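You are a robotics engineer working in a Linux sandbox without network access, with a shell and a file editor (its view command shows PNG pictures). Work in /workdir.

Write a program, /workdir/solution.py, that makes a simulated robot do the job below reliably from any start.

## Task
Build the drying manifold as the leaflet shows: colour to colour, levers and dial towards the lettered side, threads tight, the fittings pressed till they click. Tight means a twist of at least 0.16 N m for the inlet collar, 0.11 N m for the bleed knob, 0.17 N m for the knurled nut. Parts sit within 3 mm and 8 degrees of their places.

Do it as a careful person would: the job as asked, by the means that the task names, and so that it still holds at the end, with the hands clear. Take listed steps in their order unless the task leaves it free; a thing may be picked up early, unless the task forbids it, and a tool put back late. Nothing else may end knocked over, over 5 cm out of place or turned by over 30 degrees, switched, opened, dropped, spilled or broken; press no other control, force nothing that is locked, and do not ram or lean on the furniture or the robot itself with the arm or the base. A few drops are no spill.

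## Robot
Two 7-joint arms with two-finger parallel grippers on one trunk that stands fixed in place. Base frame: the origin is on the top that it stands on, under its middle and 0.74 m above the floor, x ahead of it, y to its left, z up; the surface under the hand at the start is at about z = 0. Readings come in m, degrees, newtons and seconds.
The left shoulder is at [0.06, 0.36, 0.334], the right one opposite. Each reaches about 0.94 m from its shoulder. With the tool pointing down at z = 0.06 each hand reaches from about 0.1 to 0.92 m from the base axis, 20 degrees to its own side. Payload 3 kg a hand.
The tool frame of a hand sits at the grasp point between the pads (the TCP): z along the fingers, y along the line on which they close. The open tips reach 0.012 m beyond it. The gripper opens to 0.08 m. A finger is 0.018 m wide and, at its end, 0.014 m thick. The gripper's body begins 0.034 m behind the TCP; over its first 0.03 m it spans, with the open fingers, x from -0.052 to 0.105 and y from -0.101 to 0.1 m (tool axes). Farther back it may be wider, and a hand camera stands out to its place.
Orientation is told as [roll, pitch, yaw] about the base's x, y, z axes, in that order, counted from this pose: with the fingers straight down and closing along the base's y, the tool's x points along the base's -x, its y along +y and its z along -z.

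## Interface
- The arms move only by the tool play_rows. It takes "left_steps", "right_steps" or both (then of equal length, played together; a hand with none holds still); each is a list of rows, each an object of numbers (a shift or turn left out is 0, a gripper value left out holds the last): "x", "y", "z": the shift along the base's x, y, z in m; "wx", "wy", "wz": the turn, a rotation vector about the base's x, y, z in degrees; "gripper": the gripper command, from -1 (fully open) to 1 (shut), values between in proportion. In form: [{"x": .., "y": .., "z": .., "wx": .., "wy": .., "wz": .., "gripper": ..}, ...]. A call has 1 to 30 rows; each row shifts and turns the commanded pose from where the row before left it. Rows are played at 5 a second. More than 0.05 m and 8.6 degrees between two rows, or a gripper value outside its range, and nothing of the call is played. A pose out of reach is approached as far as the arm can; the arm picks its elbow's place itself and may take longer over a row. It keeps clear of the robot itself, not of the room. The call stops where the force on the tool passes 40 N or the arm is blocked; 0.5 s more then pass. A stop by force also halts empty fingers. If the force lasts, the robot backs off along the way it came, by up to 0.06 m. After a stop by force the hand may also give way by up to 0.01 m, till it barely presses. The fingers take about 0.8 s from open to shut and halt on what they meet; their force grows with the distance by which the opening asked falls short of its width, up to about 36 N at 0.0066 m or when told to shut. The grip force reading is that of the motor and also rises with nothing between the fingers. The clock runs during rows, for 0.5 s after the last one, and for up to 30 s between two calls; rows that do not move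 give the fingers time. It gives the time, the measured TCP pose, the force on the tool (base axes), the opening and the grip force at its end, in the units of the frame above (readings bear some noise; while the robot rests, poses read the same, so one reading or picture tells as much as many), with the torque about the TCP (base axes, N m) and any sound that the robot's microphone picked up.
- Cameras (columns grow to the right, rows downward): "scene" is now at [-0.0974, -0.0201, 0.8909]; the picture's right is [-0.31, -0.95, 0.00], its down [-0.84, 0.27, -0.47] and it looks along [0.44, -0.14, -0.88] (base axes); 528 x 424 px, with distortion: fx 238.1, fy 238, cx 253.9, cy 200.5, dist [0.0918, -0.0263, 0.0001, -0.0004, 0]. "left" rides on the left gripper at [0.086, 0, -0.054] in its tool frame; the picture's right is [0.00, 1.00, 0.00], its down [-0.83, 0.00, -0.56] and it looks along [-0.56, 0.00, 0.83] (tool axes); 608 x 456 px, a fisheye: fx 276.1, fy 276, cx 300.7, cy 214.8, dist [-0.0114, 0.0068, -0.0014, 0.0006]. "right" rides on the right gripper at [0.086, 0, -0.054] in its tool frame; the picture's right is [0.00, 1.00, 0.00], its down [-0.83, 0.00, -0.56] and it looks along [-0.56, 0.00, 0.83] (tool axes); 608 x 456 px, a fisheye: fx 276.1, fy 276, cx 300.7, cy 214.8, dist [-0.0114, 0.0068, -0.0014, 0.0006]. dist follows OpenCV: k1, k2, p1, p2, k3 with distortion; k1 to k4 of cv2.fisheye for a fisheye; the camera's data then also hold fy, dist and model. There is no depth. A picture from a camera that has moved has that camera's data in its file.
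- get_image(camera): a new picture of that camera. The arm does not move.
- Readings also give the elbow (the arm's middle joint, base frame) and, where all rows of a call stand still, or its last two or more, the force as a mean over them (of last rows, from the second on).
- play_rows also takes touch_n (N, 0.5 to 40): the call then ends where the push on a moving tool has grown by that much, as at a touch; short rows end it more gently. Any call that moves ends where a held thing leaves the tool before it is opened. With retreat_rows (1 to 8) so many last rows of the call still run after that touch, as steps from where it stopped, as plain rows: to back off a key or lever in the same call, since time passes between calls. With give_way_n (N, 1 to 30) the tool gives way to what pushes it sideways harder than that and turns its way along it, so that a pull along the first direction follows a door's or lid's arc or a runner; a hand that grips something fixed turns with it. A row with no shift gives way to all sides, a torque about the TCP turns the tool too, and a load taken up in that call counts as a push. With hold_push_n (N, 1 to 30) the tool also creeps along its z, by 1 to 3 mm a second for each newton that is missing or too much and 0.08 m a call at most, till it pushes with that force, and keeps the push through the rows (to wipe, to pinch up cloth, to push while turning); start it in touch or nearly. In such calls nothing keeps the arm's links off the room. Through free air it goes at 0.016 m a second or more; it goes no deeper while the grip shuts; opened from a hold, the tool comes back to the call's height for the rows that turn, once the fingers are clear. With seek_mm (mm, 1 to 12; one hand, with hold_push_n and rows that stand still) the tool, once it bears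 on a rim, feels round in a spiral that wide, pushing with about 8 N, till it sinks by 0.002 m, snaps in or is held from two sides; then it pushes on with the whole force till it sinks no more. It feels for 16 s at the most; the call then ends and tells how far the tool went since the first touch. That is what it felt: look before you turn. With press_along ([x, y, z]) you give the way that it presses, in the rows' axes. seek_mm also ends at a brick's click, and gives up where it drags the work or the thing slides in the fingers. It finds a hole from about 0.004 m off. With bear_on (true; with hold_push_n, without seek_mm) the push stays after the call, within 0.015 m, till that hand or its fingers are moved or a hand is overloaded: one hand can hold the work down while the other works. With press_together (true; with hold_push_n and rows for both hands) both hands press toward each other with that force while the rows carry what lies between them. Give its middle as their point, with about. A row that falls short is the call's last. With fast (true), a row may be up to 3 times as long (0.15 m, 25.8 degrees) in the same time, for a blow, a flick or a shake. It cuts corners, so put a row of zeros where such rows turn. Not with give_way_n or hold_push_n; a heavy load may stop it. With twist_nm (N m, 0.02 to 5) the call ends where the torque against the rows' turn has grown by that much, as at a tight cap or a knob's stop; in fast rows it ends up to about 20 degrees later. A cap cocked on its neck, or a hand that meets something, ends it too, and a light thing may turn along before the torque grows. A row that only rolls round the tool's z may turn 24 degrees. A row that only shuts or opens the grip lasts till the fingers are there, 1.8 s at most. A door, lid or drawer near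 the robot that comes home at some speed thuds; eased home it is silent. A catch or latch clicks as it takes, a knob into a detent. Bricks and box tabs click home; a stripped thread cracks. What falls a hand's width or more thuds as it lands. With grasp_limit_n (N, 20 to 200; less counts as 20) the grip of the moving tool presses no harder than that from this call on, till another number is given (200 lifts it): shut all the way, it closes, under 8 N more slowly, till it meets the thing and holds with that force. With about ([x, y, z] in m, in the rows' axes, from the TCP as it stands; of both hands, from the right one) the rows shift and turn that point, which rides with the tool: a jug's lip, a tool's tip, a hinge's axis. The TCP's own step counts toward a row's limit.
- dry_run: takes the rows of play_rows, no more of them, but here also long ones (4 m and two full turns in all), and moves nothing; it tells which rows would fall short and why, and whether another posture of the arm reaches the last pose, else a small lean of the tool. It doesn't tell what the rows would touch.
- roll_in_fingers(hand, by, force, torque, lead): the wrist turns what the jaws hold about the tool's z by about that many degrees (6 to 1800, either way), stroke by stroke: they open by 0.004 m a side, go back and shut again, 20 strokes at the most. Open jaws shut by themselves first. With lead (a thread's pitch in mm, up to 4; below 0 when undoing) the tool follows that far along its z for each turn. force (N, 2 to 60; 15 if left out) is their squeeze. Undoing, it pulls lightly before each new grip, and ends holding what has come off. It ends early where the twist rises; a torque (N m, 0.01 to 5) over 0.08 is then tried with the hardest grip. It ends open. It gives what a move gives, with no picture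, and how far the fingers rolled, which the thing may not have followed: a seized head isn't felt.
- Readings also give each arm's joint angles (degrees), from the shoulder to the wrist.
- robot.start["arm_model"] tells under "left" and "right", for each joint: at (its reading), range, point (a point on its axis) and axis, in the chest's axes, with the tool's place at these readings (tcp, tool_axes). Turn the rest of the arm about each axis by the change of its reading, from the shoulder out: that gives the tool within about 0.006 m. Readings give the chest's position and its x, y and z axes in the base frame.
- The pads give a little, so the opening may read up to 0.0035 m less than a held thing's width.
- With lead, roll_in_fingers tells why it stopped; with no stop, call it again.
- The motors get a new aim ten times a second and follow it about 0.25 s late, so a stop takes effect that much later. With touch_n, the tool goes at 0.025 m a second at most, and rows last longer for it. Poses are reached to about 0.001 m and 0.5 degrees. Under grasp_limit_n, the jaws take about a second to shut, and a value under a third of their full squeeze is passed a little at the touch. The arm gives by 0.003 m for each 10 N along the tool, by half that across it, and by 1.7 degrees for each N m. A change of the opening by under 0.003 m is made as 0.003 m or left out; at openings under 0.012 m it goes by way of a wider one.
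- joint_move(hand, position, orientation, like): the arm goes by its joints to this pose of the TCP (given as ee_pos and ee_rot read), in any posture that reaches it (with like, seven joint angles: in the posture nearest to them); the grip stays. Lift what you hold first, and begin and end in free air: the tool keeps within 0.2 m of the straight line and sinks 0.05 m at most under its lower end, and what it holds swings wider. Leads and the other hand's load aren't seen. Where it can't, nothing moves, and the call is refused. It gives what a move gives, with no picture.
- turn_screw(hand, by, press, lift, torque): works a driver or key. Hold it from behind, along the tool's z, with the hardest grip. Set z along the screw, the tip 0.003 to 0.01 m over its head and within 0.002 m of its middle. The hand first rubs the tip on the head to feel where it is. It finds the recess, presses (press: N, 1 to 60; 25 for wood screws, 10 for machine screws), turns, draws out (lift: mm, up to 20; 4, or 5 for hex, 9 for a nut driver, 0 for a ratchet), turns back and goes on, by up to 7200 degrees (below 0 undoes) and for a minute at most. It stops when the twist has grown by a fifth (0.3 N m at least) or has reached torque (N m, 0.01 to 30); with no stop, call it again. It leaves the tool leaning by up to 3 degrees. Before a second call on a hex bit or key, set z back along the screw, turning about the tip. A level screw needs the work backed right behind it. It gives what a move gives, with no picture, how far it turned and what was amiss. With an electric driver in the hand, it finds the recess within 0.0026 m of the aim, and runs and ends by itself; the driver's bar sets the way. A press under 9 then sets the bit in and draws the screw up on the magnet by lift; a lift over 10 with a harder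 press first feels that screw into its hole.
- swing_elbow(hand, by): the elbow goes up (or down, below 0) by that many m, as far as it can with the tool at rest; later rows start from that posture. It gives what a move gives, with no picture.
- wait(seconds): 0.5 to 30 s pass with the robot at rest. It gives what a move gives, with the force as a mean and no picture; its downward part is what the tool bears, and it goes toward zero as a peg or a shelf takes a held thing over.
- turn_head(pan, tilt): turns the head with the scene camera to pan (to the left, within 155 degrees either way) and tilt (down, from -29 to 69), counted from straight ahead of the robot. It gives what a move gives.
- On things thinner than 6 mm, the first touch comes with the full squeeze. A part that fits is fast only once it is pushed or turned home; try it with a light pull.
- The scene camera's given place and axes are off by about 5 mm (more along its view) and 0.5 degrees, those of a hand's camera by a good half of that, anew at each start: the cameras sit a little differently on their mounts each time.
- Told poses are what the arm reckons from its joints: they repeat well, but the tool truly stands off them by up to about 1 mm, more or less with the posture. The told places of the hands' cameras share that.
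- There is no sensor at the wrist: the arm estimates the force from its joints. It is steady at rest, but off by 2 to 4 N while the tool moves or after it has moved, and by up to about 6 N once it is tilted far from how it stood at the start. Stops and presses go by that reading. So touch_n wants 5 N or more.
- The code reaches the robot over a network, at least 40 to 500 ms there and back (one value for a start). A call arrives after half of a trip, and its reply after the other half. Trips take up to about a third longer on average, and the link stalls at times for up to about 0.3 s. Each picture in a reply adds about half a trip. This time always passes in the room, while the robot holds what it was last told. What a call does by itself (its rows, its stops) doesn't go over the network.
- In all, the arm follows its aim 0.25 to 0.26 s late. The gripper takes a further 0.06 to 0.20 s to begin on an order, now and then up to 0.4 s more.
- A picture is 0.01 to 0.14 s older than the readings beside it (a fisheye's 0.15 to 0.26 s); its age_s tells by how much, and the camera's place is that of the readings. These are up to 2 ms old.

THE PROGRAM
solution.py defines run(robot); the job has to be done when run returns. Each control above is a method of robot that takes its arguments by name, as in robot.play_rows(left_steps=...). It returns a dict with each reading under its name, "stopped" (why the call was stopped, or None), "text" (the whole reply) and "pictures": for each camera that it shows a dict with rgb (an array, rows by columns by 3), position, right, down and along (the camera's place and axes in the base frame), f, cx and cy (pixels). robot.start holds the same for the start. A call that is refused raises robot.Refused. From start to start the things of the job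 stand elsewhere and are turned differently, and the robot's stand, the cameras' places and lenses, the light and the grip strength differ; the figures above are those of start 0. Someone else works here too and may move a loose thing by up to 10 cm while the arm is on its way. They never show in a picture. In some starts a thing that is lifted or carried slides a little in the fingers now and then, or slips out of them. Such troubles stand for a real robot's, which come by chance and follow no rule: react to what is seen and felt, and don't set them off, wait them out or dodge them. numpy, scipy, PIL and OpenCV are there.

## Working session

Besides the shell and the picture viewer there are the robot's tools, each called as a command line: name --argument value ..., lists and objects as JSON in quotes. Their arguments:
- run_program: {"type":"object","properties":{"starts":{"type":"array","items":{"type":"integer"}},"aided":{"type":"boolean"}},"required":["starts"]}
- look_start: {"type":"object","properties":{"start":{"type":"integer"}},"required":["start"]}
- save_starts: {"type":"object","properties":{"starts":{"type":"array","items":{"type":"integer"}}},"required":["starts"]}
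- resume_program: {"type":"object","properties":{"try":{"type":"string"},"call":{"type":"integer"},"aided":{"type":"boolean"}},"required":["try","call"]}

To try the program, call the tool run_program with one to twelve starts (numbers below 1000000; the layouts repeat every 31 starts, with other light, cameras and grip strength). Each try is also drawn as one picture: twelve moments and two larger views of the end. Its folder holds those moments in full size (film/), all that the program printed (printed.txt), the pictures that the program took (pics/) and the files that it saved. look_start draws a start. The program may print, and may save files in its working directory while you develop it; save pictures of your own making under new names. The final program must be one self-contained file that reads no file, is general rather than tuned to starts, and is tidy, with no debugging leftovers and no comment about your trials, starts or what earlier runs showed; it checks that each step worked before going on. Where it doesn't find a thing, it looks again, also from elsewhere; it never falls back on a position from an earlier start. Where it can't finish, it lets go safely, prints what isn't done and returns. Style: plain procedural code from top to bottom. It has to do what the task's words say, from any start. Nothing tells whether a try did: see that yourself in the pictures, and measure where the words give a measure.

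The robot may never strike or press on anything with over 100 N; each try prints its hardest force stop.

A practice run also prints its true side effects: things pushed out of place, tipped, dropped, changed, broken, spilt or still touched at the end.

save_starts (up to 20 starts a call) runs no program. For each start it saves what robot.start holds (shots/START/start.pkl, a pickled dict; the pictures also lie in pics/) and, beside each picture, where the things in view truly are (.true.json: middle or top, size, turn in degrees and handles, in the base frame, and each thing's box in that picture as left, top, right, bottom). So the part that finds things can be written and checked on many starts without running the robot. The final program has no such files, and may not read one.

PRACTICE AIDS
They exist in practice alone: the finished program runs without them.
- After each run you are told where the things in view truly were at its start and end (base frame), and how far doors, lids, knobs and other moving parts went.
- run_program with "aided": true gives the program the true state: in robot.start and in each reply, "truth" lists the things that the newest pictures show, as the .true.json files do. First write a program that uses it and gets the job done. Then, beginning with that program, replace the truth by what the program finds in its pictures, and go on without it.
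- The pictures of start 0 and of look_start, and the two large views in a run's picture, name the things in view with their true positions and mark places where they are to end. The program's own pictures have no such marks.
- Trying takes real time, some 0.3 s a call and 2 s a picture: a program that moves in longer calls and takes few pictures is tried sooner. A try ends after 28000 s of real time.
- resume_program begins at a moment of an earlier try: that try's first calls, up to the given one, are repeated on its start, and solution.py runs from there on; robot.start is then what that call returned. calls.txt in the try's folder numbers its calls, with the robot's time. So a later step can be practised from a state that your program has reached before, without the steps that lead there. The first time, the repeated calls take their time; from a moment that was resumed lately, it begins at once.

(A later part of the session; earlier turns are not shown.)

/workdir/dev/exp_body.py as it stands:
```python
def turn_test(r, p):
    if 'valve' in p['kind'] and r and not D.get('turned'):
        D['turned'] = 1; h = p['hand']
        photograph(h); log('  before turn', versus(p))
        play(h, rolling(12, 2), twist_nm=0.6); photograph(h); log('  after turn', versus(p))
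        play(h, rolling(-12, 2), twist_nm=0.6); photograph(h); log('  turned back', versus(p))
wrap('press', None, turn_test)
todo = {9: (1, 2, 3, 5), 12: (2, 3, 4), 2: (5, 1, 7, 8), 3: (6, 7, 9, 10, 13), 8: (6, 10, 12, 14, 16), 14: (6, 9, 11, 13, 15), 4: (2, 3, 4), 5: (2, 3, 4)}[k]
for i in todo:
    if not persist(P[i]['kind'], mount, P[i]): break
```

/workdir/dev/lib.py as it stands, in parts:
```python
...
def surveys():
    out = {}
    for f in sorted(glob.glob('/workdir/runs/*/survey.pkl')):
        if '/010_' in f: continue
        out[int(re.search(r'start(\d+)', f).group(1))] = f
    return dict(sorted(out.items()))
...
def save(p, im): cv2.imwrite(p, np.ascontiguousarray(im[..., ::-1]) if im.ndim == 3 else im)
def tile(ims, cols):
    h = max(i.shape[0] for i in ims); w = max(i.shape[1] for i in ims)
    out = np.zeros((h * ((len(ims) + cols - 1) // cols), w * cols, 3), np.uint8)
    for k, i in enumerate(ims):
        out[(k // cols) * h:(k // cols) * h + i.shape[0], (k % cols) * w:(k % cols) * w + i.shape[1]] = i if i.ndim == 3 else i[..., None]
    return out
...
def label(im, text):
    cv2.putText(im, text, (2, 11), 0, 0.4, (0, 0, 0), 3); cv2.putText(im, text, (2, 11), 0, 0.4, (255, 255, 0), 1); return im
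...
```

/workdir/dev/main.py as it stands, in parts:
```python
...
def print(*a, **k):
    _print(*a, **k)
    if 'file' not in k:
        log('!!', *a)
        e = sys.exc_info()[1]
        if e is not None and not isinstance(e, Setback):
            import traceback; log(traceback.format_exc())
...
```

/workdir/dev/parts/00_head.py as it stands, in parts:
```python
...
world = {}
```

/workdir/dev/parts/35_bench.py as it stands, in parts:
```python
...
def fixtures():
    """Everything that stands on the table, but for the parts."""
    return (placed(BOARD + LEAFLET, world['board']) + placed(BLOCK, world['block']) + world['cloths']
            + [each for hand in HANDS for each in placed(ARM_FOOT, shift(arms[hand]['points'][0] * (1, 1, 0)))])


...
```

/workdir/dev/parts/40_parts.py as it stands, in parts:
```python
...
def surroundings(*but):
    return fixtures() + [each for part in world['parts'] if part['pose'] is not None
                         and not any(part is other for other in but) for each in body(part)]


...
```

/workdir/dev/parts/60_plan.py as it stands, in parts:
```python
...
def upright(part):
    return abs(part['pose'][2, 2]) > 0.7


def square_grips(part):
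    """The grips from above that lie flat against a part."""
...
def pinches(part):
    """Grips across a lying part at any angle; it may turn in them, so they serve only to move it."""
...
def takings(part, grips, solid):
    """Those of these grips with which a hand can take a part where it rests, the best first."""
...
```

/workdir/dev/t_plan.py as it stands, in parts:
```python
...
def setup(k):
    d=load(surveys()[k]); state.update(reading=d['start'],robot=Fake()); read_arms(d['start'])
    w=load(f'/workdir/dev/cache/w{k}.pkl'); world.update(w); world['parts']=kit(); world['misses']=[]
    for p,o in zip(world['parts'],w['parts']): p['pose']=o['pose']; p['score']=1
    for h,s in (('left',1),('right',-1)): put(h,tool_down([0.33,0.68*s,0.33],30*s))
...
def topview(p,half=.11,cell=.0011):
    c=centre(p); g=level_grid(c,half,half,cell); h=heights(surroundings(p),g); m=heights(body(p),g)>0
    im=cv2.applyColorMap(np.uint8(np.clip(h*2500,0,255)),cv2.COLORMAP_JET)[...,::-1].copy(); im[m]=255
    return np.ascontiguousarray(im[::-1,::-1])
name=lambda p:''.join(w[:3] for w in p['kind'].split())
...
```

```bash
cd /workdir; for k in 8 2; do echo "--- $k"; python dev/lg.py 017_start$k | cut -c1-200 | grep -v -E "hp7|touch p|joint_move"; done;  for k in 4 5; do echo "--- $k"; python dev/lg.py 017_start$k | cut -c1-230 | grep -v -E "hp7|joint_move" | sed -n '9,60p'; done
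```

```text
--- 8
layout 8
== mount 6 gauge call 4 t 11 real 4
 confirm gauge pic2 n2 0.78 at [454.9 -446.2 18.1] tilt 90 err [-2.1 0.8 0.1] tt 90
 take gauge right foot w14 o23 cost 3.3 lean 0
 taken pic3 w14.7
 regard after pic5 0.46 at [379.7 16.6 228.] tilt 48 err [-0.3 -1.4 1.] tt 45
 handed w17.6
!! gauge: its seat is out of reach
 release rise -27.7
== mount 6 gauge call 46 t 96 real 70
 confirm gauge pic7 n2 0.61 at [260.6 -19.8 41.2] tilt 0 err [0.6 0.2 -0.8] tt 0 yaw 90 true 90.0
 take gauge right top w18 o32 cost 0.0 lean 0
 taken pic8 w17.6
 regard after pic9 0.19 at [432. -257.5 137.8] tilt 0 err [0. -0.5 0.8] tt 0 yaw 176 true -180.0
 entered rise 1.2
 #72 r hp28 heard: snap p[432.8 -258.8 91.6] f[-7.6, -4.0, 26.1] w17.6
 release rise 0.2
 inspect pic10 0.28 rise -0.8 at [431.8 -257.6 68.1] tilt 0 err [-1.2 0.4 -0.9] tt 0 yaw -177 true -176.0
== mount 10 blue valve call 75 t 163 real 122
 confirm blue valve pic12 n2 0.73 at [432.9 40.3 17.5] tilt 90 err [-0.1 0.3 0.5] tt 90
== free 10 blue valve call 83 t 184 real 134
 confirm collar pic14 n2 0.55 at [440. 108. 34.] tilt 0 err [-1. 0. -0.] tt 0
 take collar left top w34 o48 cost 0.0 lean 0
 taken pic15 w33.2
 release rise -40.4
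 confirm blue valve pic17 n2 0.77 at [433. 40. 17.5] tilt 90 err [0. 0. 0.5] tt 90
== free 10 blue valve call 115 t 256 real 182
 take blue valve left any w49 o58 cost 5.8 lean 0
 taken pic18 w48.0
 release rise -17.4
 confirm blue valve pic20 n2 0.77 at [260.6 104.3 17.5] tilt 90 err [-0.4 -0.7 0.5] tt 90
== free 10 blue valve call 140 t 313 real 215
 take blue valve left foot w12 o26 cost 1.2 lean 15
 taken pic21 w10.6
 release rise -17.8
 confirm blue valve pic23 n2 0.69 at [260.5 105. 17.5] tilt 90 err [0.5 -0. 0.5] tt 90
 take blue valve right foot w12 o26 cost 1.0 lean 0
 taken pic24 w10.6
 regard after pic26 0.45 at [377.3 19.8 232.5] tilt 43 err [0.3 -1.2 -1.5] tt 45
 handed w19.6
!! blue valve: its seat is out of reach
 release rise -28.7
== mount 10 blue valve call 205 t 462 real 306
 confirm blue valve pic28 n2 0.50 at [300.1 -75. 33.] tilt 0 err [0.1 -0. -0.] tt 0 yaw 178 true 178.0
 take blue valve left top w20 o34 cost 0.0 lean 0
 taken pic29 w19.6
 regard after pic30 0.34 at [361.5 -107.6 128.9] tilt 0 err [-0.5 -0.6 -0.1] tt 0 yaw 179 true -180.0
 entered rise 8.3
 #230 l hp28 heard: snap p[367.1 -108.6 78.] f[-4.2, 7.3, 23.2] w19.6
 before turn at [363.3 -108.7 59.5] tilt 0 err [0.3 -0.7 -0.5] tt 1 yaw 180 true -180.0
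   tw 78
 after turn at [363.6 -109.5 59.4] tilt 1 err [0.6 -0.5 -0.6] tt 1 yaw -168 true -168.0
   tw 78
 turned back at [363.6 -108.7 59.4] tilt 0 err [-0.4 -0.7 -0.6] tt 1 yaw -180 true -179.0
 release rise -1.2
 inspect pic34 0.44 rise -1.9 at [363.6 -108.5 58.6] tilt 0 err [0.6 -0.5 -1.4] tt 1 yaw -180 true -179.0
== mount 12 green valve call 238 t 528 real 362
 confirm green valve pic36 n2 0.52 at [389.1 4.9 36.] tilt 0 err [0.1 -1.1 -0.] tt 0 yaw 178 true -180.0
 take green valve left top w20 o29 cost 3.0 lean 0
 taken pic37 w19.6
 regard after pic38 0.34 at [364.1 -300.5 129.5] tilt 0 err [-0.9 0.5 -0.5] tt 0 yaw -178 true -178.0
 entered rise 8.9
 #263 l hp28 heard: snap p[366.7 -301. 76.8] f[-5.9, 12.0, 27.1] w19.6
 release rise -0.9
 inspect pic39 0.36 rise -0.9 at [363.1 -300.5 59.5] tilt 0 err [-0.9 0.5 -0.5] tt 1 yaw -180 true 179.0
== mount 14 blue tail call 266 t 583 real 404
 confirm blue tail pic41 n2 0.50 at [338.4 -370. 35.] tilt 0 err [0.4 -0. -0.] tt 0
 take blue tail left top w12 o26 cost 0.0 lean 0
 taken pic42 w10.3
 regard after pic43 0.16 at [367. -109.1 127.2] tilt 0 err [-2. -0.1 -0.8] tt 0
 entered rise 0.8
 #291 l hp28 heard: snap p[368.5 -109.5 110.1] f[-2.7, 4.6, 27.2] w10.6
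 release rise -1.6
 inspect pic44 0.36 rise 0.1 at [367.6 -108.4 94.6] tilt 0 err [-2.4 -0.4 -0.4] tt 3
== mount 16 green tail call 294 t 648 real 447
 confirm green tail pic46 n2 0.65 at [491.9 -337.6 17.4] tilt 90
== free 16 green tail call 301 t 663 real 455
 take green tail right any w20 o34 cost 5.2 lean 15
!! green tail: the fingers did not close on it
== mount 16 green tail call 314 t 693 real 469
 confirm green tail pic49 n2 0.69 at [494.5 -337.6 17.4] tilt 90
== free 16 green tail call 320 t 703 real 475
 take green tail right any w20 o34 cost 4.0 lean 0
!! green tail: the fingers did not close on it
== mount 16 green tail call 333 t 731 real 490
 confirm green tail pic52 n2 0.69 at [494.4 -334.5 17.4] tilt 90
 take green tail right foot w17 o31 cost 6.2 lean 0
!! green tail: the fingers did not close on it
== mount 16 green tail call 352 t 770 real 510
 confirm green tail pic55 n2 0.69 nopose true []
 confirm green tail pic60 n2 0.72 at [501.5 -375.3 17.4] tilt 90
 take green tail right foot w17 o31 cost 0.2 lean 0
 taken pic61 w15.4
 regard after pic63 0.36 at [380.5 9.8 224.1] tilt 51
 handed w10.6
 regard after pic64 0.15 at [367.1 -300.2 128.5] tilt 0
 entered rise 0.7
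 #405 l hp28 heard: snap p[368.9 -302.4 109.9] f[-3.1, 7.2, 27.8] w10.6
 release rise -1.0
 inspect pic65 0.33 rise -0.9 at [367.5 -300.7 93.6] tilt 0
cpu 25
== end call 408 t 878 real 587
--- 2
layout 2
== mount 5 knob call 4 t 10 real 4
 confirm knob pic2 n2 0.81 at [496.6 -432.1 22.] tilt 0 err [-0.4 -1.1 0.] tt 0
 take knob right top w26 o40 cost 0.0 lean 0
 taken pic3 w24.6
 regard after pic4 0.25 at [433.2 -304.3 117.9] tilt 0 err [-0.8 -0.3 -0.1] tt 1
 entered rise 9.1
   tw 62 62 62T4 64 63 64 63 64 63 63 63 64 63 64 63 64T6 64 63 64 64 64T3 64T3 64T3
 screwed True rolled 2172
 release rise 1.6
 inspect pic5 0.42 rise -0.6 at [431. -305. 49.4] tilt 0 err [-0. 1. -0.6] tt 0
== mount 1 collar call 77 t 170 real 201
 confirm collar pic7 n2 0.73 at [474.1 105. 34.] tilt 0 err [0.1 0. -0.] tt 0
 take collar left top w34 o48 cost 0.0 lean 0
 taken pic8 w33.2
 regard after pic9 0.49 at [433.5 -68.3 129.4] tilt 0 err [0.5 0.7 -0.6] tt 0
 entered rise 5.7
   tw 100 99 100 99 100 99 100 101 100 102T2 102T3 102T4
 screwed True rolled 1102
 release rise 2.1
 inspect pic10 0.38 rise -1.4 at [433.7 -67.6 72.5] tilt 0 err [0.7 0.4 -1.5] tt 0
== mount 7 stopper call 131 t 285 real 306
 confirm stopper pic12 n2 0.78 at [301.1 -78.2 18.9] tilt 90 err [1.1 0.8 -0.1] tt 90
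== free 7 stopper call 138 t 298 real 313
 take stopper left top w20 o34 cost 0.0 lean 0
 taken pic13 w18.6
 release rise -16.9
 confirm stopper pic15 n2 0.84 at [259.5 -1.3 18.9] tilt 90 err [0.5 -0.3 -0.1] tt 90
 take stopper left foot w12 o26 cost 0.0 lean 0
 taken pic16 w10.5
 regard after pic18 0.56 at [381.5 -10.4 227.] tilt 47 err [-0.5 0.6 0.] tt 44
 handed w18.9
 regard after pic19 0.24 at [366.3 -154.6 119.9] tilt 0 err [0.3 0.4 -0.1] tt 1
 entered rise 0.9
 #195 r hp28 heard: snap p[366.3 -155. 63.2] f[-6.4, -4.3, 25.5] w18.9
 release rise -0.0
 inspect pic20 0.37 rise -1.5 at [366.7 -155.5 48.4] tilt 0 err [-0.3 -0.5 -1.6] tt 0
== mount 8 stopper call 198 t 415 real 394
 confirm stopper pic22 n2 0.64 at [559.6 48.8 14.] tilt 180 err [-0.4 -1.2 0.] tt 180
 take stopper left foot w12 o17 cost 7.5 lean 30
!! stopper: it is no longer there
== mount 8 stopper call 213 t 450 real 413
 confirm stopper pic25 n2 0.64 nopose true [[0.367, -0.155, 0.05], [0.593, 0.082, 0.014]]
 confirm stopper pic30 n2 0.80 at [593.1 82.3 14.] tilt 180 err [0.1 0.3 -0.] tt 180
 take stopper left foot w12 o26 cost 4.0 lean 45
 taken pic31 w10.8
 regard after pic33 0.56 at [379.7 -17.5 225.5] tilt 66 err [-0.3 0.5 -0.5] tt 67
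 handed w18.6
 regard after pic34 0.30 at [365.1 -251.9 119.3] tilt 0 err [0.1 0.1 -0.7] tt 1
 #266 r row 3: touch, heard: snap p[366.1 -251.3 63.3] f[0.3, -0.4, -0.5] w18.9
 entered rise -1.0
 release rise -1.0
 inspect pic35 0.39 rise -1.5 at [365.8 -251.7 48.4] tilt 0 err [0.8 -0.7 -1.6] tt 0
cpu 12
== end call 270 t 560 real 487
--- 4
 release rise -0.2
 inspect pic5 0.56 rise 3.8 at [432.8 -172.1 80.7] tilt 0 err [-0.2 0.9 3.7] tt 0 yaw 179 true -1.0
== mount 3 nut call 32 t 61 real 44
 confirm nut pic7 n2 0.78 at [189.2 -241.5 17.9] tilt 1 err [0.2 -0.5 -1.1] tt 0
== free 3 nut call 38 t 70 real 52
 take nut left top w25 o39 cost 1.2 lean 15
 taken pic8 w23.5
 #53 l row 3: touch p[230.5 26.2 31.7] f[1.2, -0.5, -0.7] w23.5
 release rise -44.7
 confirm nut pic10 n2 0.78 at [231. 26.1 17.7] tilt 1 err [-0. 0.1 -1.3] tt 0
 take nut right top w25 o39 cost 0.1 lean 1
 taken pic11 w24.0
 regard after pic12 0.74 at [431.4 -129.6 115.] tilt 0 err [-0.6 0.4 0.] tt 1
 #79 r row 1: touch p[433.5 -129.6 89.2] f[-2.9, 1.3, -1.0] w24.0
 entered rise 7.5
   tw 73 73 73 73 74 73 73T3 75 75 75T3 75 76 76 76 76 76 76 76 76 76 76 76 76 76 76 76 76 76 76 76 76 76 76 76 76T11 76 76 76T3 75 76T13 75T2 75T2
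 screwed True rolled 2195
 release rise 1.5
 inspect pic13 0.46 rise 1.5 at [433.2 -126. 63.9] tilt 0 err [0.2 1. -0.1] tt 0
== mount 4 nut call 170 t 352 real 366
 confirm nut pic15 n2 0.66 at [173.3 -113.4 12.4] tilt 90 err [-0.7 -0.4 -0.6] tt 90
== free 4 nut call 178 t 374 real 378
 take nut left top w25 o39 cost 0.6 lean 0
 taken pic16 w23.5
 #194 l row 3: touch p[219.8 27.3 22.5] f[-1.1, -1.1, 1.8] w23.5
 release rise -31.5
 confirm nut pic18 n2 0.51 at [229.5 24.8 21.4] tilt 90 err [-0.5 0.8 -0.6] tt 90
 take nut right foot w16 o30 cost 1.3 lean 15
 taken pic19 w12.5
 regard after pic21 0.56 at [380.4 12.2 225.5] tilt 52 err [1.4 -1.8 -2.5] tt 52
 handed w24.0
 regard after pic22 0.63 at [434.7 -210.4 115.7] tilt 0 err [0.7 -1.4 -2.3] tt 4
 #234 l row 1: touch p[433.9 -211.3 79.9] f[-0.7, -1.3, 1.2] w23.8
 entered rise 6.3
   tw 73 73 72 74 73 72 73 73 73 73 74 74 72 72 73 73 72 74 74 72 73 73 73 73 73 73 73 73 73 74 72 74 73T4 74 76 76 76T13 76T3 76T3
 screwed True rolled 2179
 release rise 3.7
 inspect pic23 0.62 rise 1.6 at [433.3 -211.7 64.] tilt 0 err [-0.7 -0.7 -0.] tt 0
cpu 11
== end call 318 t 656 real 650
--- 5
 release rise -0.2
 inspect pic5 0.60 rise 2.5 at [433.4 -171.7 79.9] tilt 0 err [-0.6 0.3 2.9] tt 0 yaw -1 true -180.0
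== mount 3 nut call 30 t 53 real 36
 confirm nut pic7 n2 0.79 at [212.9 -223. 18.6] tilt 0 err [0.9 -0. -0.4] tt 0
 take nut left top w25 o39 cost 0.0 lean 0
 taken pic8 w24.2
 #47 l row 10: the held thing left the tool, heard: thud p[353. -163.4 157.] f[-0.2, -0.2, 0.9] w0.0
!! nut: stopped on the way
== mount 3 nut call 51 t 91 real 58
 confirm nut pic13 n2 0.76 at [327.2 -176.4 18.6] tilt 0 err [-0.8 -0.4 -0.4] tt 0
 take nut left top w25 o39 cost 1.6 lean 0
 taken pic14 w23.6
 regard after pic15 0.73 at [433.2 -128.9 115.] tilt 0 err [0.2 1.1 -0.] tt 0
 #84 l row 1: touch p[433.6 -129.6 89.7] f[-0.6, -0.2, 0.1] w23.6
 entered rise 7.7
   tw 74 74 74 74 74 74 74 73 75T3 76 76 76 76 76 76 77 77 76T3 76 77 76 76 76 77 77 76 76 76T3 77 77T3 77 76 76 77 76 76 76 76 76 77T6 76T2 76T3
 screwed True rolled 2183
 release rise 2.1
 inspect pic16 0.81 rise 0.6 at [433.1 -129.7 63.5] tilt 0 err [0.1 0.3 -0.5] tt 0
== mount 4 nut call 175 t 342 real 322
 confirm nut pic18 n2 0.70 at [155.4 -95.7 9.6] tilt 180 err [-0.6 -1.7 -0.4] tt 180
 take nut left foot w16 o30 cost 0.0 lean 0
 taken pic19 w12.6
 regard after pic21 0.68 at [379.4 -15.9 221.5] tilt 90 err [0.4 0.1 -0.5] tt 90
 handed w23.6
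 regard after pic22 0.74 at [432.4 -213. 115.1] tilt 0 err [0.4 0. 0.1] tt 0
 #215 r row 1: touch p[434.6 -215. 90.5] f[0.9, -0.4, 3.9] w23.6
 #217 r hp8, seek4 row 10: sank, the right: [-0.001, 0.0006, -0.0073] p[433. -214.5 82.7] f[1.2, -1.0, 3.2] w23.6
 entered rise 7.2
   tw 76 76 76 76 76 77 77 76 76 77 76 76 76 76 76 77 76 76 76 76 77 77 76 76 77 76 76 77 76 76 77 76 77 77 76 76 78T3 77T3 77T4
 screwed True rolled 2181
 release rise 0.5
 inspect pic23 0.80 rise 1.2 at [433.8 -214.1 64.2] tilt 0 err [0.8 -0.1 0.2] tt 0
cpu 10
== end call 300 t 594 real 576
```

```bash
cd /workdir; for k in 19 20 6 17 3; do echo "--- $k"; python dev/lg.py 015_start$k | cut -c1-170 | head -28; done; sed -n '/^def drag(/,/^def [a-c,e-z]/p' runs/015_start19/solution.py | head -30;  sed -n '/^def dragging(/,/^def [a-c,e-z]/p' runs/015_start19/solution.py | head -40
```

```text
--- 19
layout 19
parked [-23.5 -24.5 -24.5 142.1 -11.5 60.9 -10.4] [-14.6 -26.3 -32.7 141.6 -15.8 62. -7.]
 confirm pic2 n2 0.59 at [423.4 -250.5 17.4] tilt 90 err [-1.6 -0.5 0.4] tt 90
red tail taking None
drag right [418. -250.6 37.9] yaw -60.00000000015003 lean 0.00011459665254114654 step [30.3 17.5 0.]
 #14 r row 2: touch p[418.1 -250.3 37.6] f[0.2, -0.2, 1.2] w0.0
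 #15 r hp5, press_along: [0, 0, -1] row 6: 40N p[431.9 -242.3 37.9] f[-0.3, 0.7, 1.1] w0.0
 confirm pic7 n2 0.63 at [427.8 -247.4 17.4] tilt 90 err [-1.2 -0.4 0.4] tt 90
red tail taking None
drag right [422.4 -247.5 37.9] yaw -60.00000000015003 lean 0.00011459665254114654 step [30.3 17.5 0.]
 #37 r row 2: touch p[423.5 -247. 37.6] f[1.8, 0.2, 1.9] w0.0
 #38 r hp5, press_along: [0, 0, -1] p[453.9 -229. 33.1] f[0.5, -0.2, 0.6] w0.0
 confirm pic12 n2 0.62 at [432.4 -245.8 17.4] tilt 90 err [-0.6 -1.8 0.4] tt 90
red tail taking None
drag right [426.7 -245.8 37.9] yaw -60.00000000015003 lean 0.00011459665254114654 step [30.3 17.5 0.]
 #59 r row 2: touch p[427.8 -245.7 37.8] f[-0.4, -0.6, 1.9] w0.0
 #60 r hp5, press_along: [0, 0, -1] row 8: 40N p[451.2 -232.3 38.4] f[-1.3, -1.3, 1.7] w3.4
 confirm pic14 n2 0.58 at [419.8 -187.2 17.2] tilt 93
green tail taking 7.393298799944327
drag right [418.5 -183.9 38.1] yaw -165.00000000030005 lean 0.00011459665254114654 step [9.1 -33.8 0.]
 #73 r row 2: touch p[419.1 -184.2 37.7] f[1.0, -0.5, 2.2] w0.0
 #74 r hp5, press_along: [0, 0, -1] p[428. -218.2 37.9] f[-0.5, 0.1, 0.8] w0.0
 confirm pic19 n2 0.65 at [423.4 -188.8 17.4] tilt 90
green tail taking None
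drag right [423.7 -185.3 37.9] yaw 179.99999999973 lean 0.00011459665254114654 step [-0. -35. 0.]
 #95 r row 2: touch p[423.9 -185.6 38.] f[-0.1, 0.8, 0.2] w0.0
 #96 r hp5, press_along: [0, 0, -1] row 3: 40N p[424.2 -189.8 37.9] f[-0.1, 0.1, -0.3] w3.0
 confirm pic24 n2 0.66 at [423.5 -188.9 17.4] tilt 90
--- 20
layout 20
parked [-6.5 -29.1 -39.9 141.5 -20.7 63.2 -3.1] [-35.3 -22.8 -13.6 142.1 -6.3 60.3 -14.9]
 confirm pic2 n2 0.67 at [424.2 -457.7 16.7] tilt 87 err [-1.8 -0.7 -1.3] tt 90
blue tail taking None
drag right [419.7 -453.9 36.9] yaw -9.001540299484485e-11 lean 15.000000000412697 step [-0. -35. 0.]
 #15 r row 1: touch p[419.2 -453.9 38.1] f[-1.9, -0.7, 0.5] w0.0
 #16 r hp5, press_along: [0, 0, -1] p[419.6 -488.9 34.] f[-2.1, 0.5, -0.7] w0.0
 confirm pic7 n2 0.69 at [427.5 -460.1 17.4] tilt 90 err [-0.5 0.9 0.4] tt 90
blue tail taking None
drag right [429.1 -456.9 37.9] yaw 164.99999999976 lean 0.00011459665254114654 step [-9.1 -33.8 0.]
 #38 r row 2: touch p[430.2 -456.7 37.9] f[-1.9, 1.2, 0.6] w0.0
 #39 r hp5, press_along: [0, 0, -1] row 3: 40N p[428.9 -461.3 38.] f[-2.4, 0.9, -0.8] w0.0
 confirm pic12 n2 0.73 at [427.4 -462.3 17.4] tilt 90 err [-0.6 0.7 0.4] tt 90
blue tail taking None
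drag right [429.1 -459. 37.9] yaw 164.99999999976 lean 0.00011459665254114654 step [-9.1 -33.8 0.]
 #60 r row 2: touch p[429.5 -459.5 38.] f[-2.1, -1.2, 0.3] w0.0
 #61 r hp5, press_along: [0, 0, -1] row 3: 40N p[428.3 -463.1 38.] f[-1.4, 0.0, 0.3] w0.0
--- 6
layout 6
parked [-31. -23.5 -17.7 142.4 -8. 60.2 -13.4] [-39. -22.5 -10.2 142.1 -4.5 60.2 -16.2]
 confirm pic2 n2 0.80 at [544.2 -42.7 9.9] tilt 90 err [-0.8 1.3 -0.1] tt 90
stopper taking None
!! no hand can get at it
 confirm pic4 n2 0.76 at [544.4 -42.8 9.9] tilt 90 err [-0.6 1.2 -0.1] tt 90
stopper taking None
!! no hand can get at it
 confirm pic6 n2 0.78 at [544.4 -43. 9.9] tilt 90 err [-0.6 1. -0.1] tt 90
stopper taking None
!! no hand can get at it
 confirm pic8 n2 0.74 at [429.1 -475.2 17.4] tilt 90
yellow tail taking None
drag right [428.4 -465.2 37.9] yaw -165.00000000030005 lean 0.00011459665254114654 step [9.1 -33.8 0.]
 #32 r row 2: touch p[429. -465.7 37.7] f[-1.3, -1.1, 0.3] w0.0
 #33 r hp5, press_along: [0, 0, -1] row 5: 40N p[432.4 -478.6 37.5] f[-0.6, -2.2, 0.9] w0.2
 confirm pic13 n2 0.77 at [434.1 -478.3 17.4] tilt 90
yellow tail taking 12.335354595788106
drag right [433.4 -468.2 37.9] yaw -165.00000000030005 lean 0.00011459665254114654 step [9.1 -33.8 0.]
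 #56 r row 2: touch p[433.5 -468.2 37.5] f[-0.2, 0.1, -1.8] w0.0
 #57 r hp5, press_along: [0, 0, -1] row 9: 40N p[440.6 -495.2 38.1] f[1.5, 3.0, 4.2] w0.5
 confirm pic18 n2 0.72 at [438.7 -491.8 17.4] tilt 90
yellow tail taking 4.000009549721046
--- 17
layout 17
parked [-6.6 -29.4 -39.8 141.7 -20.6 63.1 -3.] [-23.1 -24.5 -24.8 142. -11.7 61.1 -10.4]
 confirm pic2 n2 0.72 at [543.1 67.7 8.5] tilt 90 err [-0.9 -0.3 -1.5] tt 90
blue valve taking None
drag left [531.1 60.8 31.6] yaw 120.00000000003001 lean 15.000000000412697 step [30.3 17.5 0.]
 #14 l row 1: touch p[530.5 60.7 33.9] f[0.5, -0.5, -1.3] w0.0
 #15 l hp5, press_along: [0, 0, -1] row 7: 40N p[552. 73.7 34.1] f[0.8, 1.1, -1.0] w0.4
 confirm pic7 n2 0.79 at [552.2 69.3 8.5] tilt 90 err [0.2 0.3 0.5] tt 90
blue valve taking None
!! no hand can get at it
 confirm pic9 n2 0.80 at [551.9 69.7 8.5] tilt 90 err [-0.1 0.7 0.5] tt 90
blue valve taking None
drag left [540.5 60.7 31.6] yaw 135.0 lean 15.000000000412697 step [24.7 24.7 0.]
 #43 l row 1: touch p[540.6 60.6 33.4] f[-0.4, 1.6, 1.4] w0.0
 #44 l hp5, press_along: [0, 0, -1] row 8: 40N p[558.4 78.8 34.] f[-0.6, 0.2, 1.2] w0.0
 confirm pic11 n2 0.72 at [545.5 110.3 9.9] tilt 90 err [-0.5 0.3 -0.1] tt 90
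stopper taking 10.0527704613312
drag left [532.1 111.7 31.9] yaw 90.00000000009003 lean 0.00011459665254114654 step [35. 0. 0.]
 #57 l row 2: touch p[532.7 112.4 32.1] f[-1.3, 1.7, 0.3] w0.0
 #58 l hp5, press_along: [0, 0, -1] row 5: 40N p[546. 112. 31.8] f[-0.1, -0.8, -1.3] w0.0
 confirm pic16 n2 0.72 at [551.3 107.5 9.9] tilt 90 err [-0.7 0.5 -0.1] tt 90
stopper taking None
drag left [539. 105.7 31.9] yaw 120.00000000003001 lean 0.00011459665254114654 step [30.3 17.5 0.]
 #80 l row 2: touch p[539.5 105.8 31.7] f[0.7, -0.3, 1.5] w0.0
 #81 l hp5, press_along: [0, 0, -1] row 6: 40N p[555.4 115.2 31.9] f[0.0, -0.3, -0.9] w0.0
 confirm pic21 n2 0.75 at [558.1 108.4 9.9] tilt 90 err [0.1 0.4 -0.1] tt 90
stopper taking 8.923176321135127
drag left [545.8 106.8 31.9] yaw 120.00000000003001 lean 0.00011459665254114654 step [30.3 17.5 0.]
--- 3
layout 3
parked [-1.6 -31.5 -44.1 141.3 -23.9 64.5 -0.4] [-37. -22.8 -12.2 142.2 -5.2 60.2 -15.8]
 confirm pic2 n2 0.84 at [557.6 62. 9.9] tilt 90 err [0.6 -0. -0.1] tt 90
stopper taking None
drag left [546.3 60.4 31.5] yaw 119.99999999999999 lean 15.000000000412697 step [17.5 30.3 0.]
 #14 l row 1: touch p[546.2 60.5 33.7] f[-1.0, -0.1, 1.6] w0.0
 #15 l hp5, press_along: [0, 0, -1] p[564.5 91.4 32.1] f[-1.5, -0.5, 3.7] w0.0
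 confirm pic7 n2 0.84 at [563.8 71.6 9.9] tilt 90 err [0.8 -0.4 -0.1] tt 90
stopper taking None
drag left [554.8 67.5 31.5] yaw -2.7002338694682525e-10 lean 15.000000000412697 step [0. 35. 0.]
 #36 l row 1: touch p[554.8 67.7 33.7] f[0.1, 0.5, 2.8] w0.0
 #37 l hp5, press_along: [0, 0, -1] p[555.5 102.5 32.5] f[0.1, -1.5, 5.2] w0.0
 confirm pic12 n2 0.84 at [569.1 84.8 9.9] tilt 90 err [0.1 -0.2 -0.1] tt 90
stopper taking 7.138641789215178
drag left [559.9 81.9 31.9] yaw 149.99999999997002 lean 0.00011459665254114654 step [17.5 30.3 0.]
 #61 l row 2: touch p[560.2 81.3 32.] f[-0.2, -0.1, 3.0] w0.0
 #62 l hp5, press_along: [0, 0, -1] p[577.9 112.7 32.3] f[-1.4, -0.3, 4.8] w0.0
def drag(part):
    """Draws a part that no grip reaches towards the open, under the shut fingers' tips."""
    hand, start, step = dragging(part)
    park(OTHER[hand])
    travel(hand, raised(start, 0.03), 0, [start, shift(step) @ start])
    move(hand, [raised(start, 6 * MM)], touch_n=6)
    move(hand, [raised(start, -6 * MM)], touch_n=5)
    play(hand, [row_of(step / 8, 0 * UP) for _ in range(8)] + still(2), hold_push_n=5, press_along=[0, 0, -1])
    move(hand, [raised(tool(hand), 0.05)])
    part.update(last=centre(part) + 0.6 * step, pose=None)


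def regard(part, views, give):
def dragging(part):
    """The hand, its pose on top of a part and the step that draws the part farthest from its neighbours."""
    shape, solid = body(part), near(surroundings(part), centre(part), 0.25) + TABLE
    grid = level_grid(centre(part), 0.12, 0.12, 4 * MM)
    above = heights(solid, grid) - corners_of(shape)[:, 2].min()
    walls, tall = grid[above > 3 * MM][:, :2], np.minimum(above[above > 3 * MM], 0.1)
    top = np.r_[shape[0]['corners'].mean(axis=0)[:2], corners_of(shape)[:, 2].max()]
    ends = np.array([each['corners'].mean(axis=0) for each in shape])

    def freedom(step):
        return min((length((ends + step * by)[:, None, :2] - walls) - 0.4 * tall).min(initial=0.1) + 0.03 * (1 - by)
                   for by in (0.3, 0.6, 1))

    steps = sorted((turn(UP, way)[:3, 0] * 0.035 for way in range(0, 360, 15)), key=freedom, reverse=True)
    for step, lean, yaw in itertools.product(steps[:8], (0, 15, -15, 30, -30), (90, -90, 60, -60, 120, -120, 0, 180)):
        start = tool_down(top - 0.2 * step, heading(step) + yaw, lean) @ shift(-12 * MM * UP)
        if min(clearance(placed(hand_shape(0), shift(step * by) @ start), solid) for by in (0, 0.5, 1)) > 0.5 * MM:
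            for hand in sorted(HANDS, key=lambda hand: strain(hand, top)):
                if route(hand, raised(start, 0.03), [start, shift(step) @ start]):
                    return hand, start, step
    raise Setback('no hand can get at it')


def squared(kind, hold):
```

```bash
cd /workdir; cat dev/t_plan.py; cat /tmp/t.py | head -60
```

```text
exec(open('/workdir/dev/lib.py').read())
from multiprocessing import Pool
class Fake:
    Refused=KeyError
    def dry_run(self,**k): return {'every row is in reach':1}
def put(hand,pose):
    q=solve_arm(hand,pose,PARKED)
    r=state['reading']; r[hand+'_ee_pos']=pose[:3,3]; r[hand+'_ee_rot']=Rotation.from_matrix((pose@inverse(FINGERS_DOWN))[:3,:3]).as_euler('xyz',degrees=True); r[hand+'_joint angles']=q
def setup(k):
    d=load(surveys()[k]); state.update(reading=d['start'],robot=Fake()); read_arms(d['start'])
    w=load(f'/workdir/dev/cache/w{k}.pkl'); world.update(w); world['parts']=kit(); world['misses']=[]
    for p,o in zip(world['parts'],w['parts']): p['pose']=o['pose']; p['score']=1
    for h,s in (('left',1),('right',-1)): put(h,tool_down([0.33,0.68*s,0.33],30*s))
def desc(p,c):
    g=c[1]; return f"{c[0][0]}{g['end'][0]}{angle_between((p['pose']@g['pose'])[:3,2],-UP):.0f}/{(g['opening']-g['width'])*1000:.0f}"
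def topview(p,half=.11,cell=.0011):
    c=centre(p); g=level_grid(c,half,half,cell); h=heights(surroundings(p),g); m=heights(body(p),g)>0
    im=cv2.applyColorMap(np.uint8(np.clip(h*2500,0,255)),cv2.COLORMAP_JET)[...,::-1].copy(); im[m]=255
    return np.ascontiguousarray(im[::-1,::-1])
name=lambda p:''.join(w[:3] for w in p['kind'].split())
out=[]
def locate(p): pass
def pick(h,p,g):
    out.append(f"[{name(p)} {h[0]}{g['end'][0]}{g['cost']:.0f}]"); p.update(hand=h,hold=inverse(g['pose']),rested=p['pose'],pose=None)
def put_down(p):
    h=p['hand']; p['hand']=None; pose=laydown(h,p,p['hold'],shift(-p['rested'][:3,3])@p['rested'])
    if pose is None: out.append('NOPLACE'); pose=p['rested']
    p['pose']=pose
def push(p,h,start,step): out.append(f'<push {name(p)}>'); p['pose']=shift(0.8*step)@p['pose']
def one(k):
    setup(k); t0=time.time(); out[:]=[f'{k}:']; ims=[]
    def stuck(p): out.append(f'**{name(p)} STUCK**'); ims.append(label(topview(p),f"{k} {name(p)} {centre(p)[:2]}"))
    for p in world['parts']:
        if p['pose'] is None: out.append(f'?{name(p)}'); continue
        try: prepare(p)
        except Setback: stuck(p)
    out.append('|')
    for p in world['parts']:
        if p['pose'] is not None:
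            try:
                for _ in range(6):
                    c=plan(p)
                    if c: break
                    free(p)
                require(c,'')
                if c[1]['cost']>5: out.append(f"({name(p)} {c[1]['cost']:.0f})")
            except Setback: stuck(p)
        p.update(pose=seat_of(p),mounted=True,seater='left')
    print(*out,f'{time.time()-t0:.0f}s',flush=True)
    return ims
if __name__=='__main__':
    R=sum(Pool(2).map(one,[int(a) for a in sys.argv[1:]] or list(surveys()),1),[])
    if R: save('/tmp/a.png',tile(R[:40],6))
src=open('/workdir/dev/t_plan.py').read().split("if __name__")[0]; exec(src)
ims=[]
def push(p,h,s,st):
    im=topview(p,.075,.0005); c=centre(p); px=lambda q:(int(150-(q[1]-c[1])/.0005),int(150-(q[0]-c[0])/.0005))
    for f in placed(hand_shape(0)[:2],s):
        z=apply(inverse(s),f['corners'])[:,2]; cv2.polylines(im,[cv2.convexHull(np.int32([px(q) for q in f['corners'][z>0]]))],True,(255,0,255))
    cv2.arrowedLine(im,px(s[:3,3]),px(s[:3,3]+st),(255,0,0)); ims.append(label(im,f"{K} {p['kind']} {h[0]} lean {angle_between(s[:3,2],-UP):.0f}"))
    p['pose']=shift(0.8*st)@p['pose']
def two(k):
    global K; K=k; setup(k); ims.clear()
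    for p in world['parts']:
        try:
            if p['pose'] is not None: prepare(p)
        except Setback as e: print(k,p['kind'],e)
    return ims
save('/tmp/a.png',tile(sum(Pool(2).map(two,[6,17,19,20,0,29],1),[]),4))
```

```bash
cd /workdir; export OMP_NUM_THREADS=1 OPENBLAS_NUM_THREADS=1; cat > dev/t_hard.py <<'E'
src=open('/workdir/dev/t_plan.py').read().split("if __name__")[0]; exec(src)
def two(k):
    setup(k); ims=[]
    for p in world['parts']:
        if p['pose'] is None: continue
        t=next(takings(p,square_grips(p),fixtures()),None)
        if t and t[1]['cost']<7: continue
        pin=[] if upright(p) else [g for g in pinches(p)]
        ends=[g for g in pin if abs(g['pose'][2,1])>0.97]
        e=next(takings(p,ends,fixtures()),None); e2=next(takings(p,ends,surroundings(p)),None); a=next(takings(p,pin,fixtures()),None)
        f=lambda t:'-' if t is None else f"{t[1]['cost']:.0f}"
        im=topview(p,.075,.00075); label(im,f"{k} {name(p)} s{f(t)} e{f(e)}/{f(e2)} a{f(a)}"); ims.append(im)
    return ims
R=sum(Pool(2).map(two,list(surveys()),1),[]); print(len(R))
save('/tmp/a.png',tile(R[:42],7)); 
if R[42:]: save('/tmp/b.png',tile(R[42:],7))
E
time python dev/t_hard.py
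```

```text
98
real	0m54.667s
user	1m46.866s
sys	0m0.314s
```

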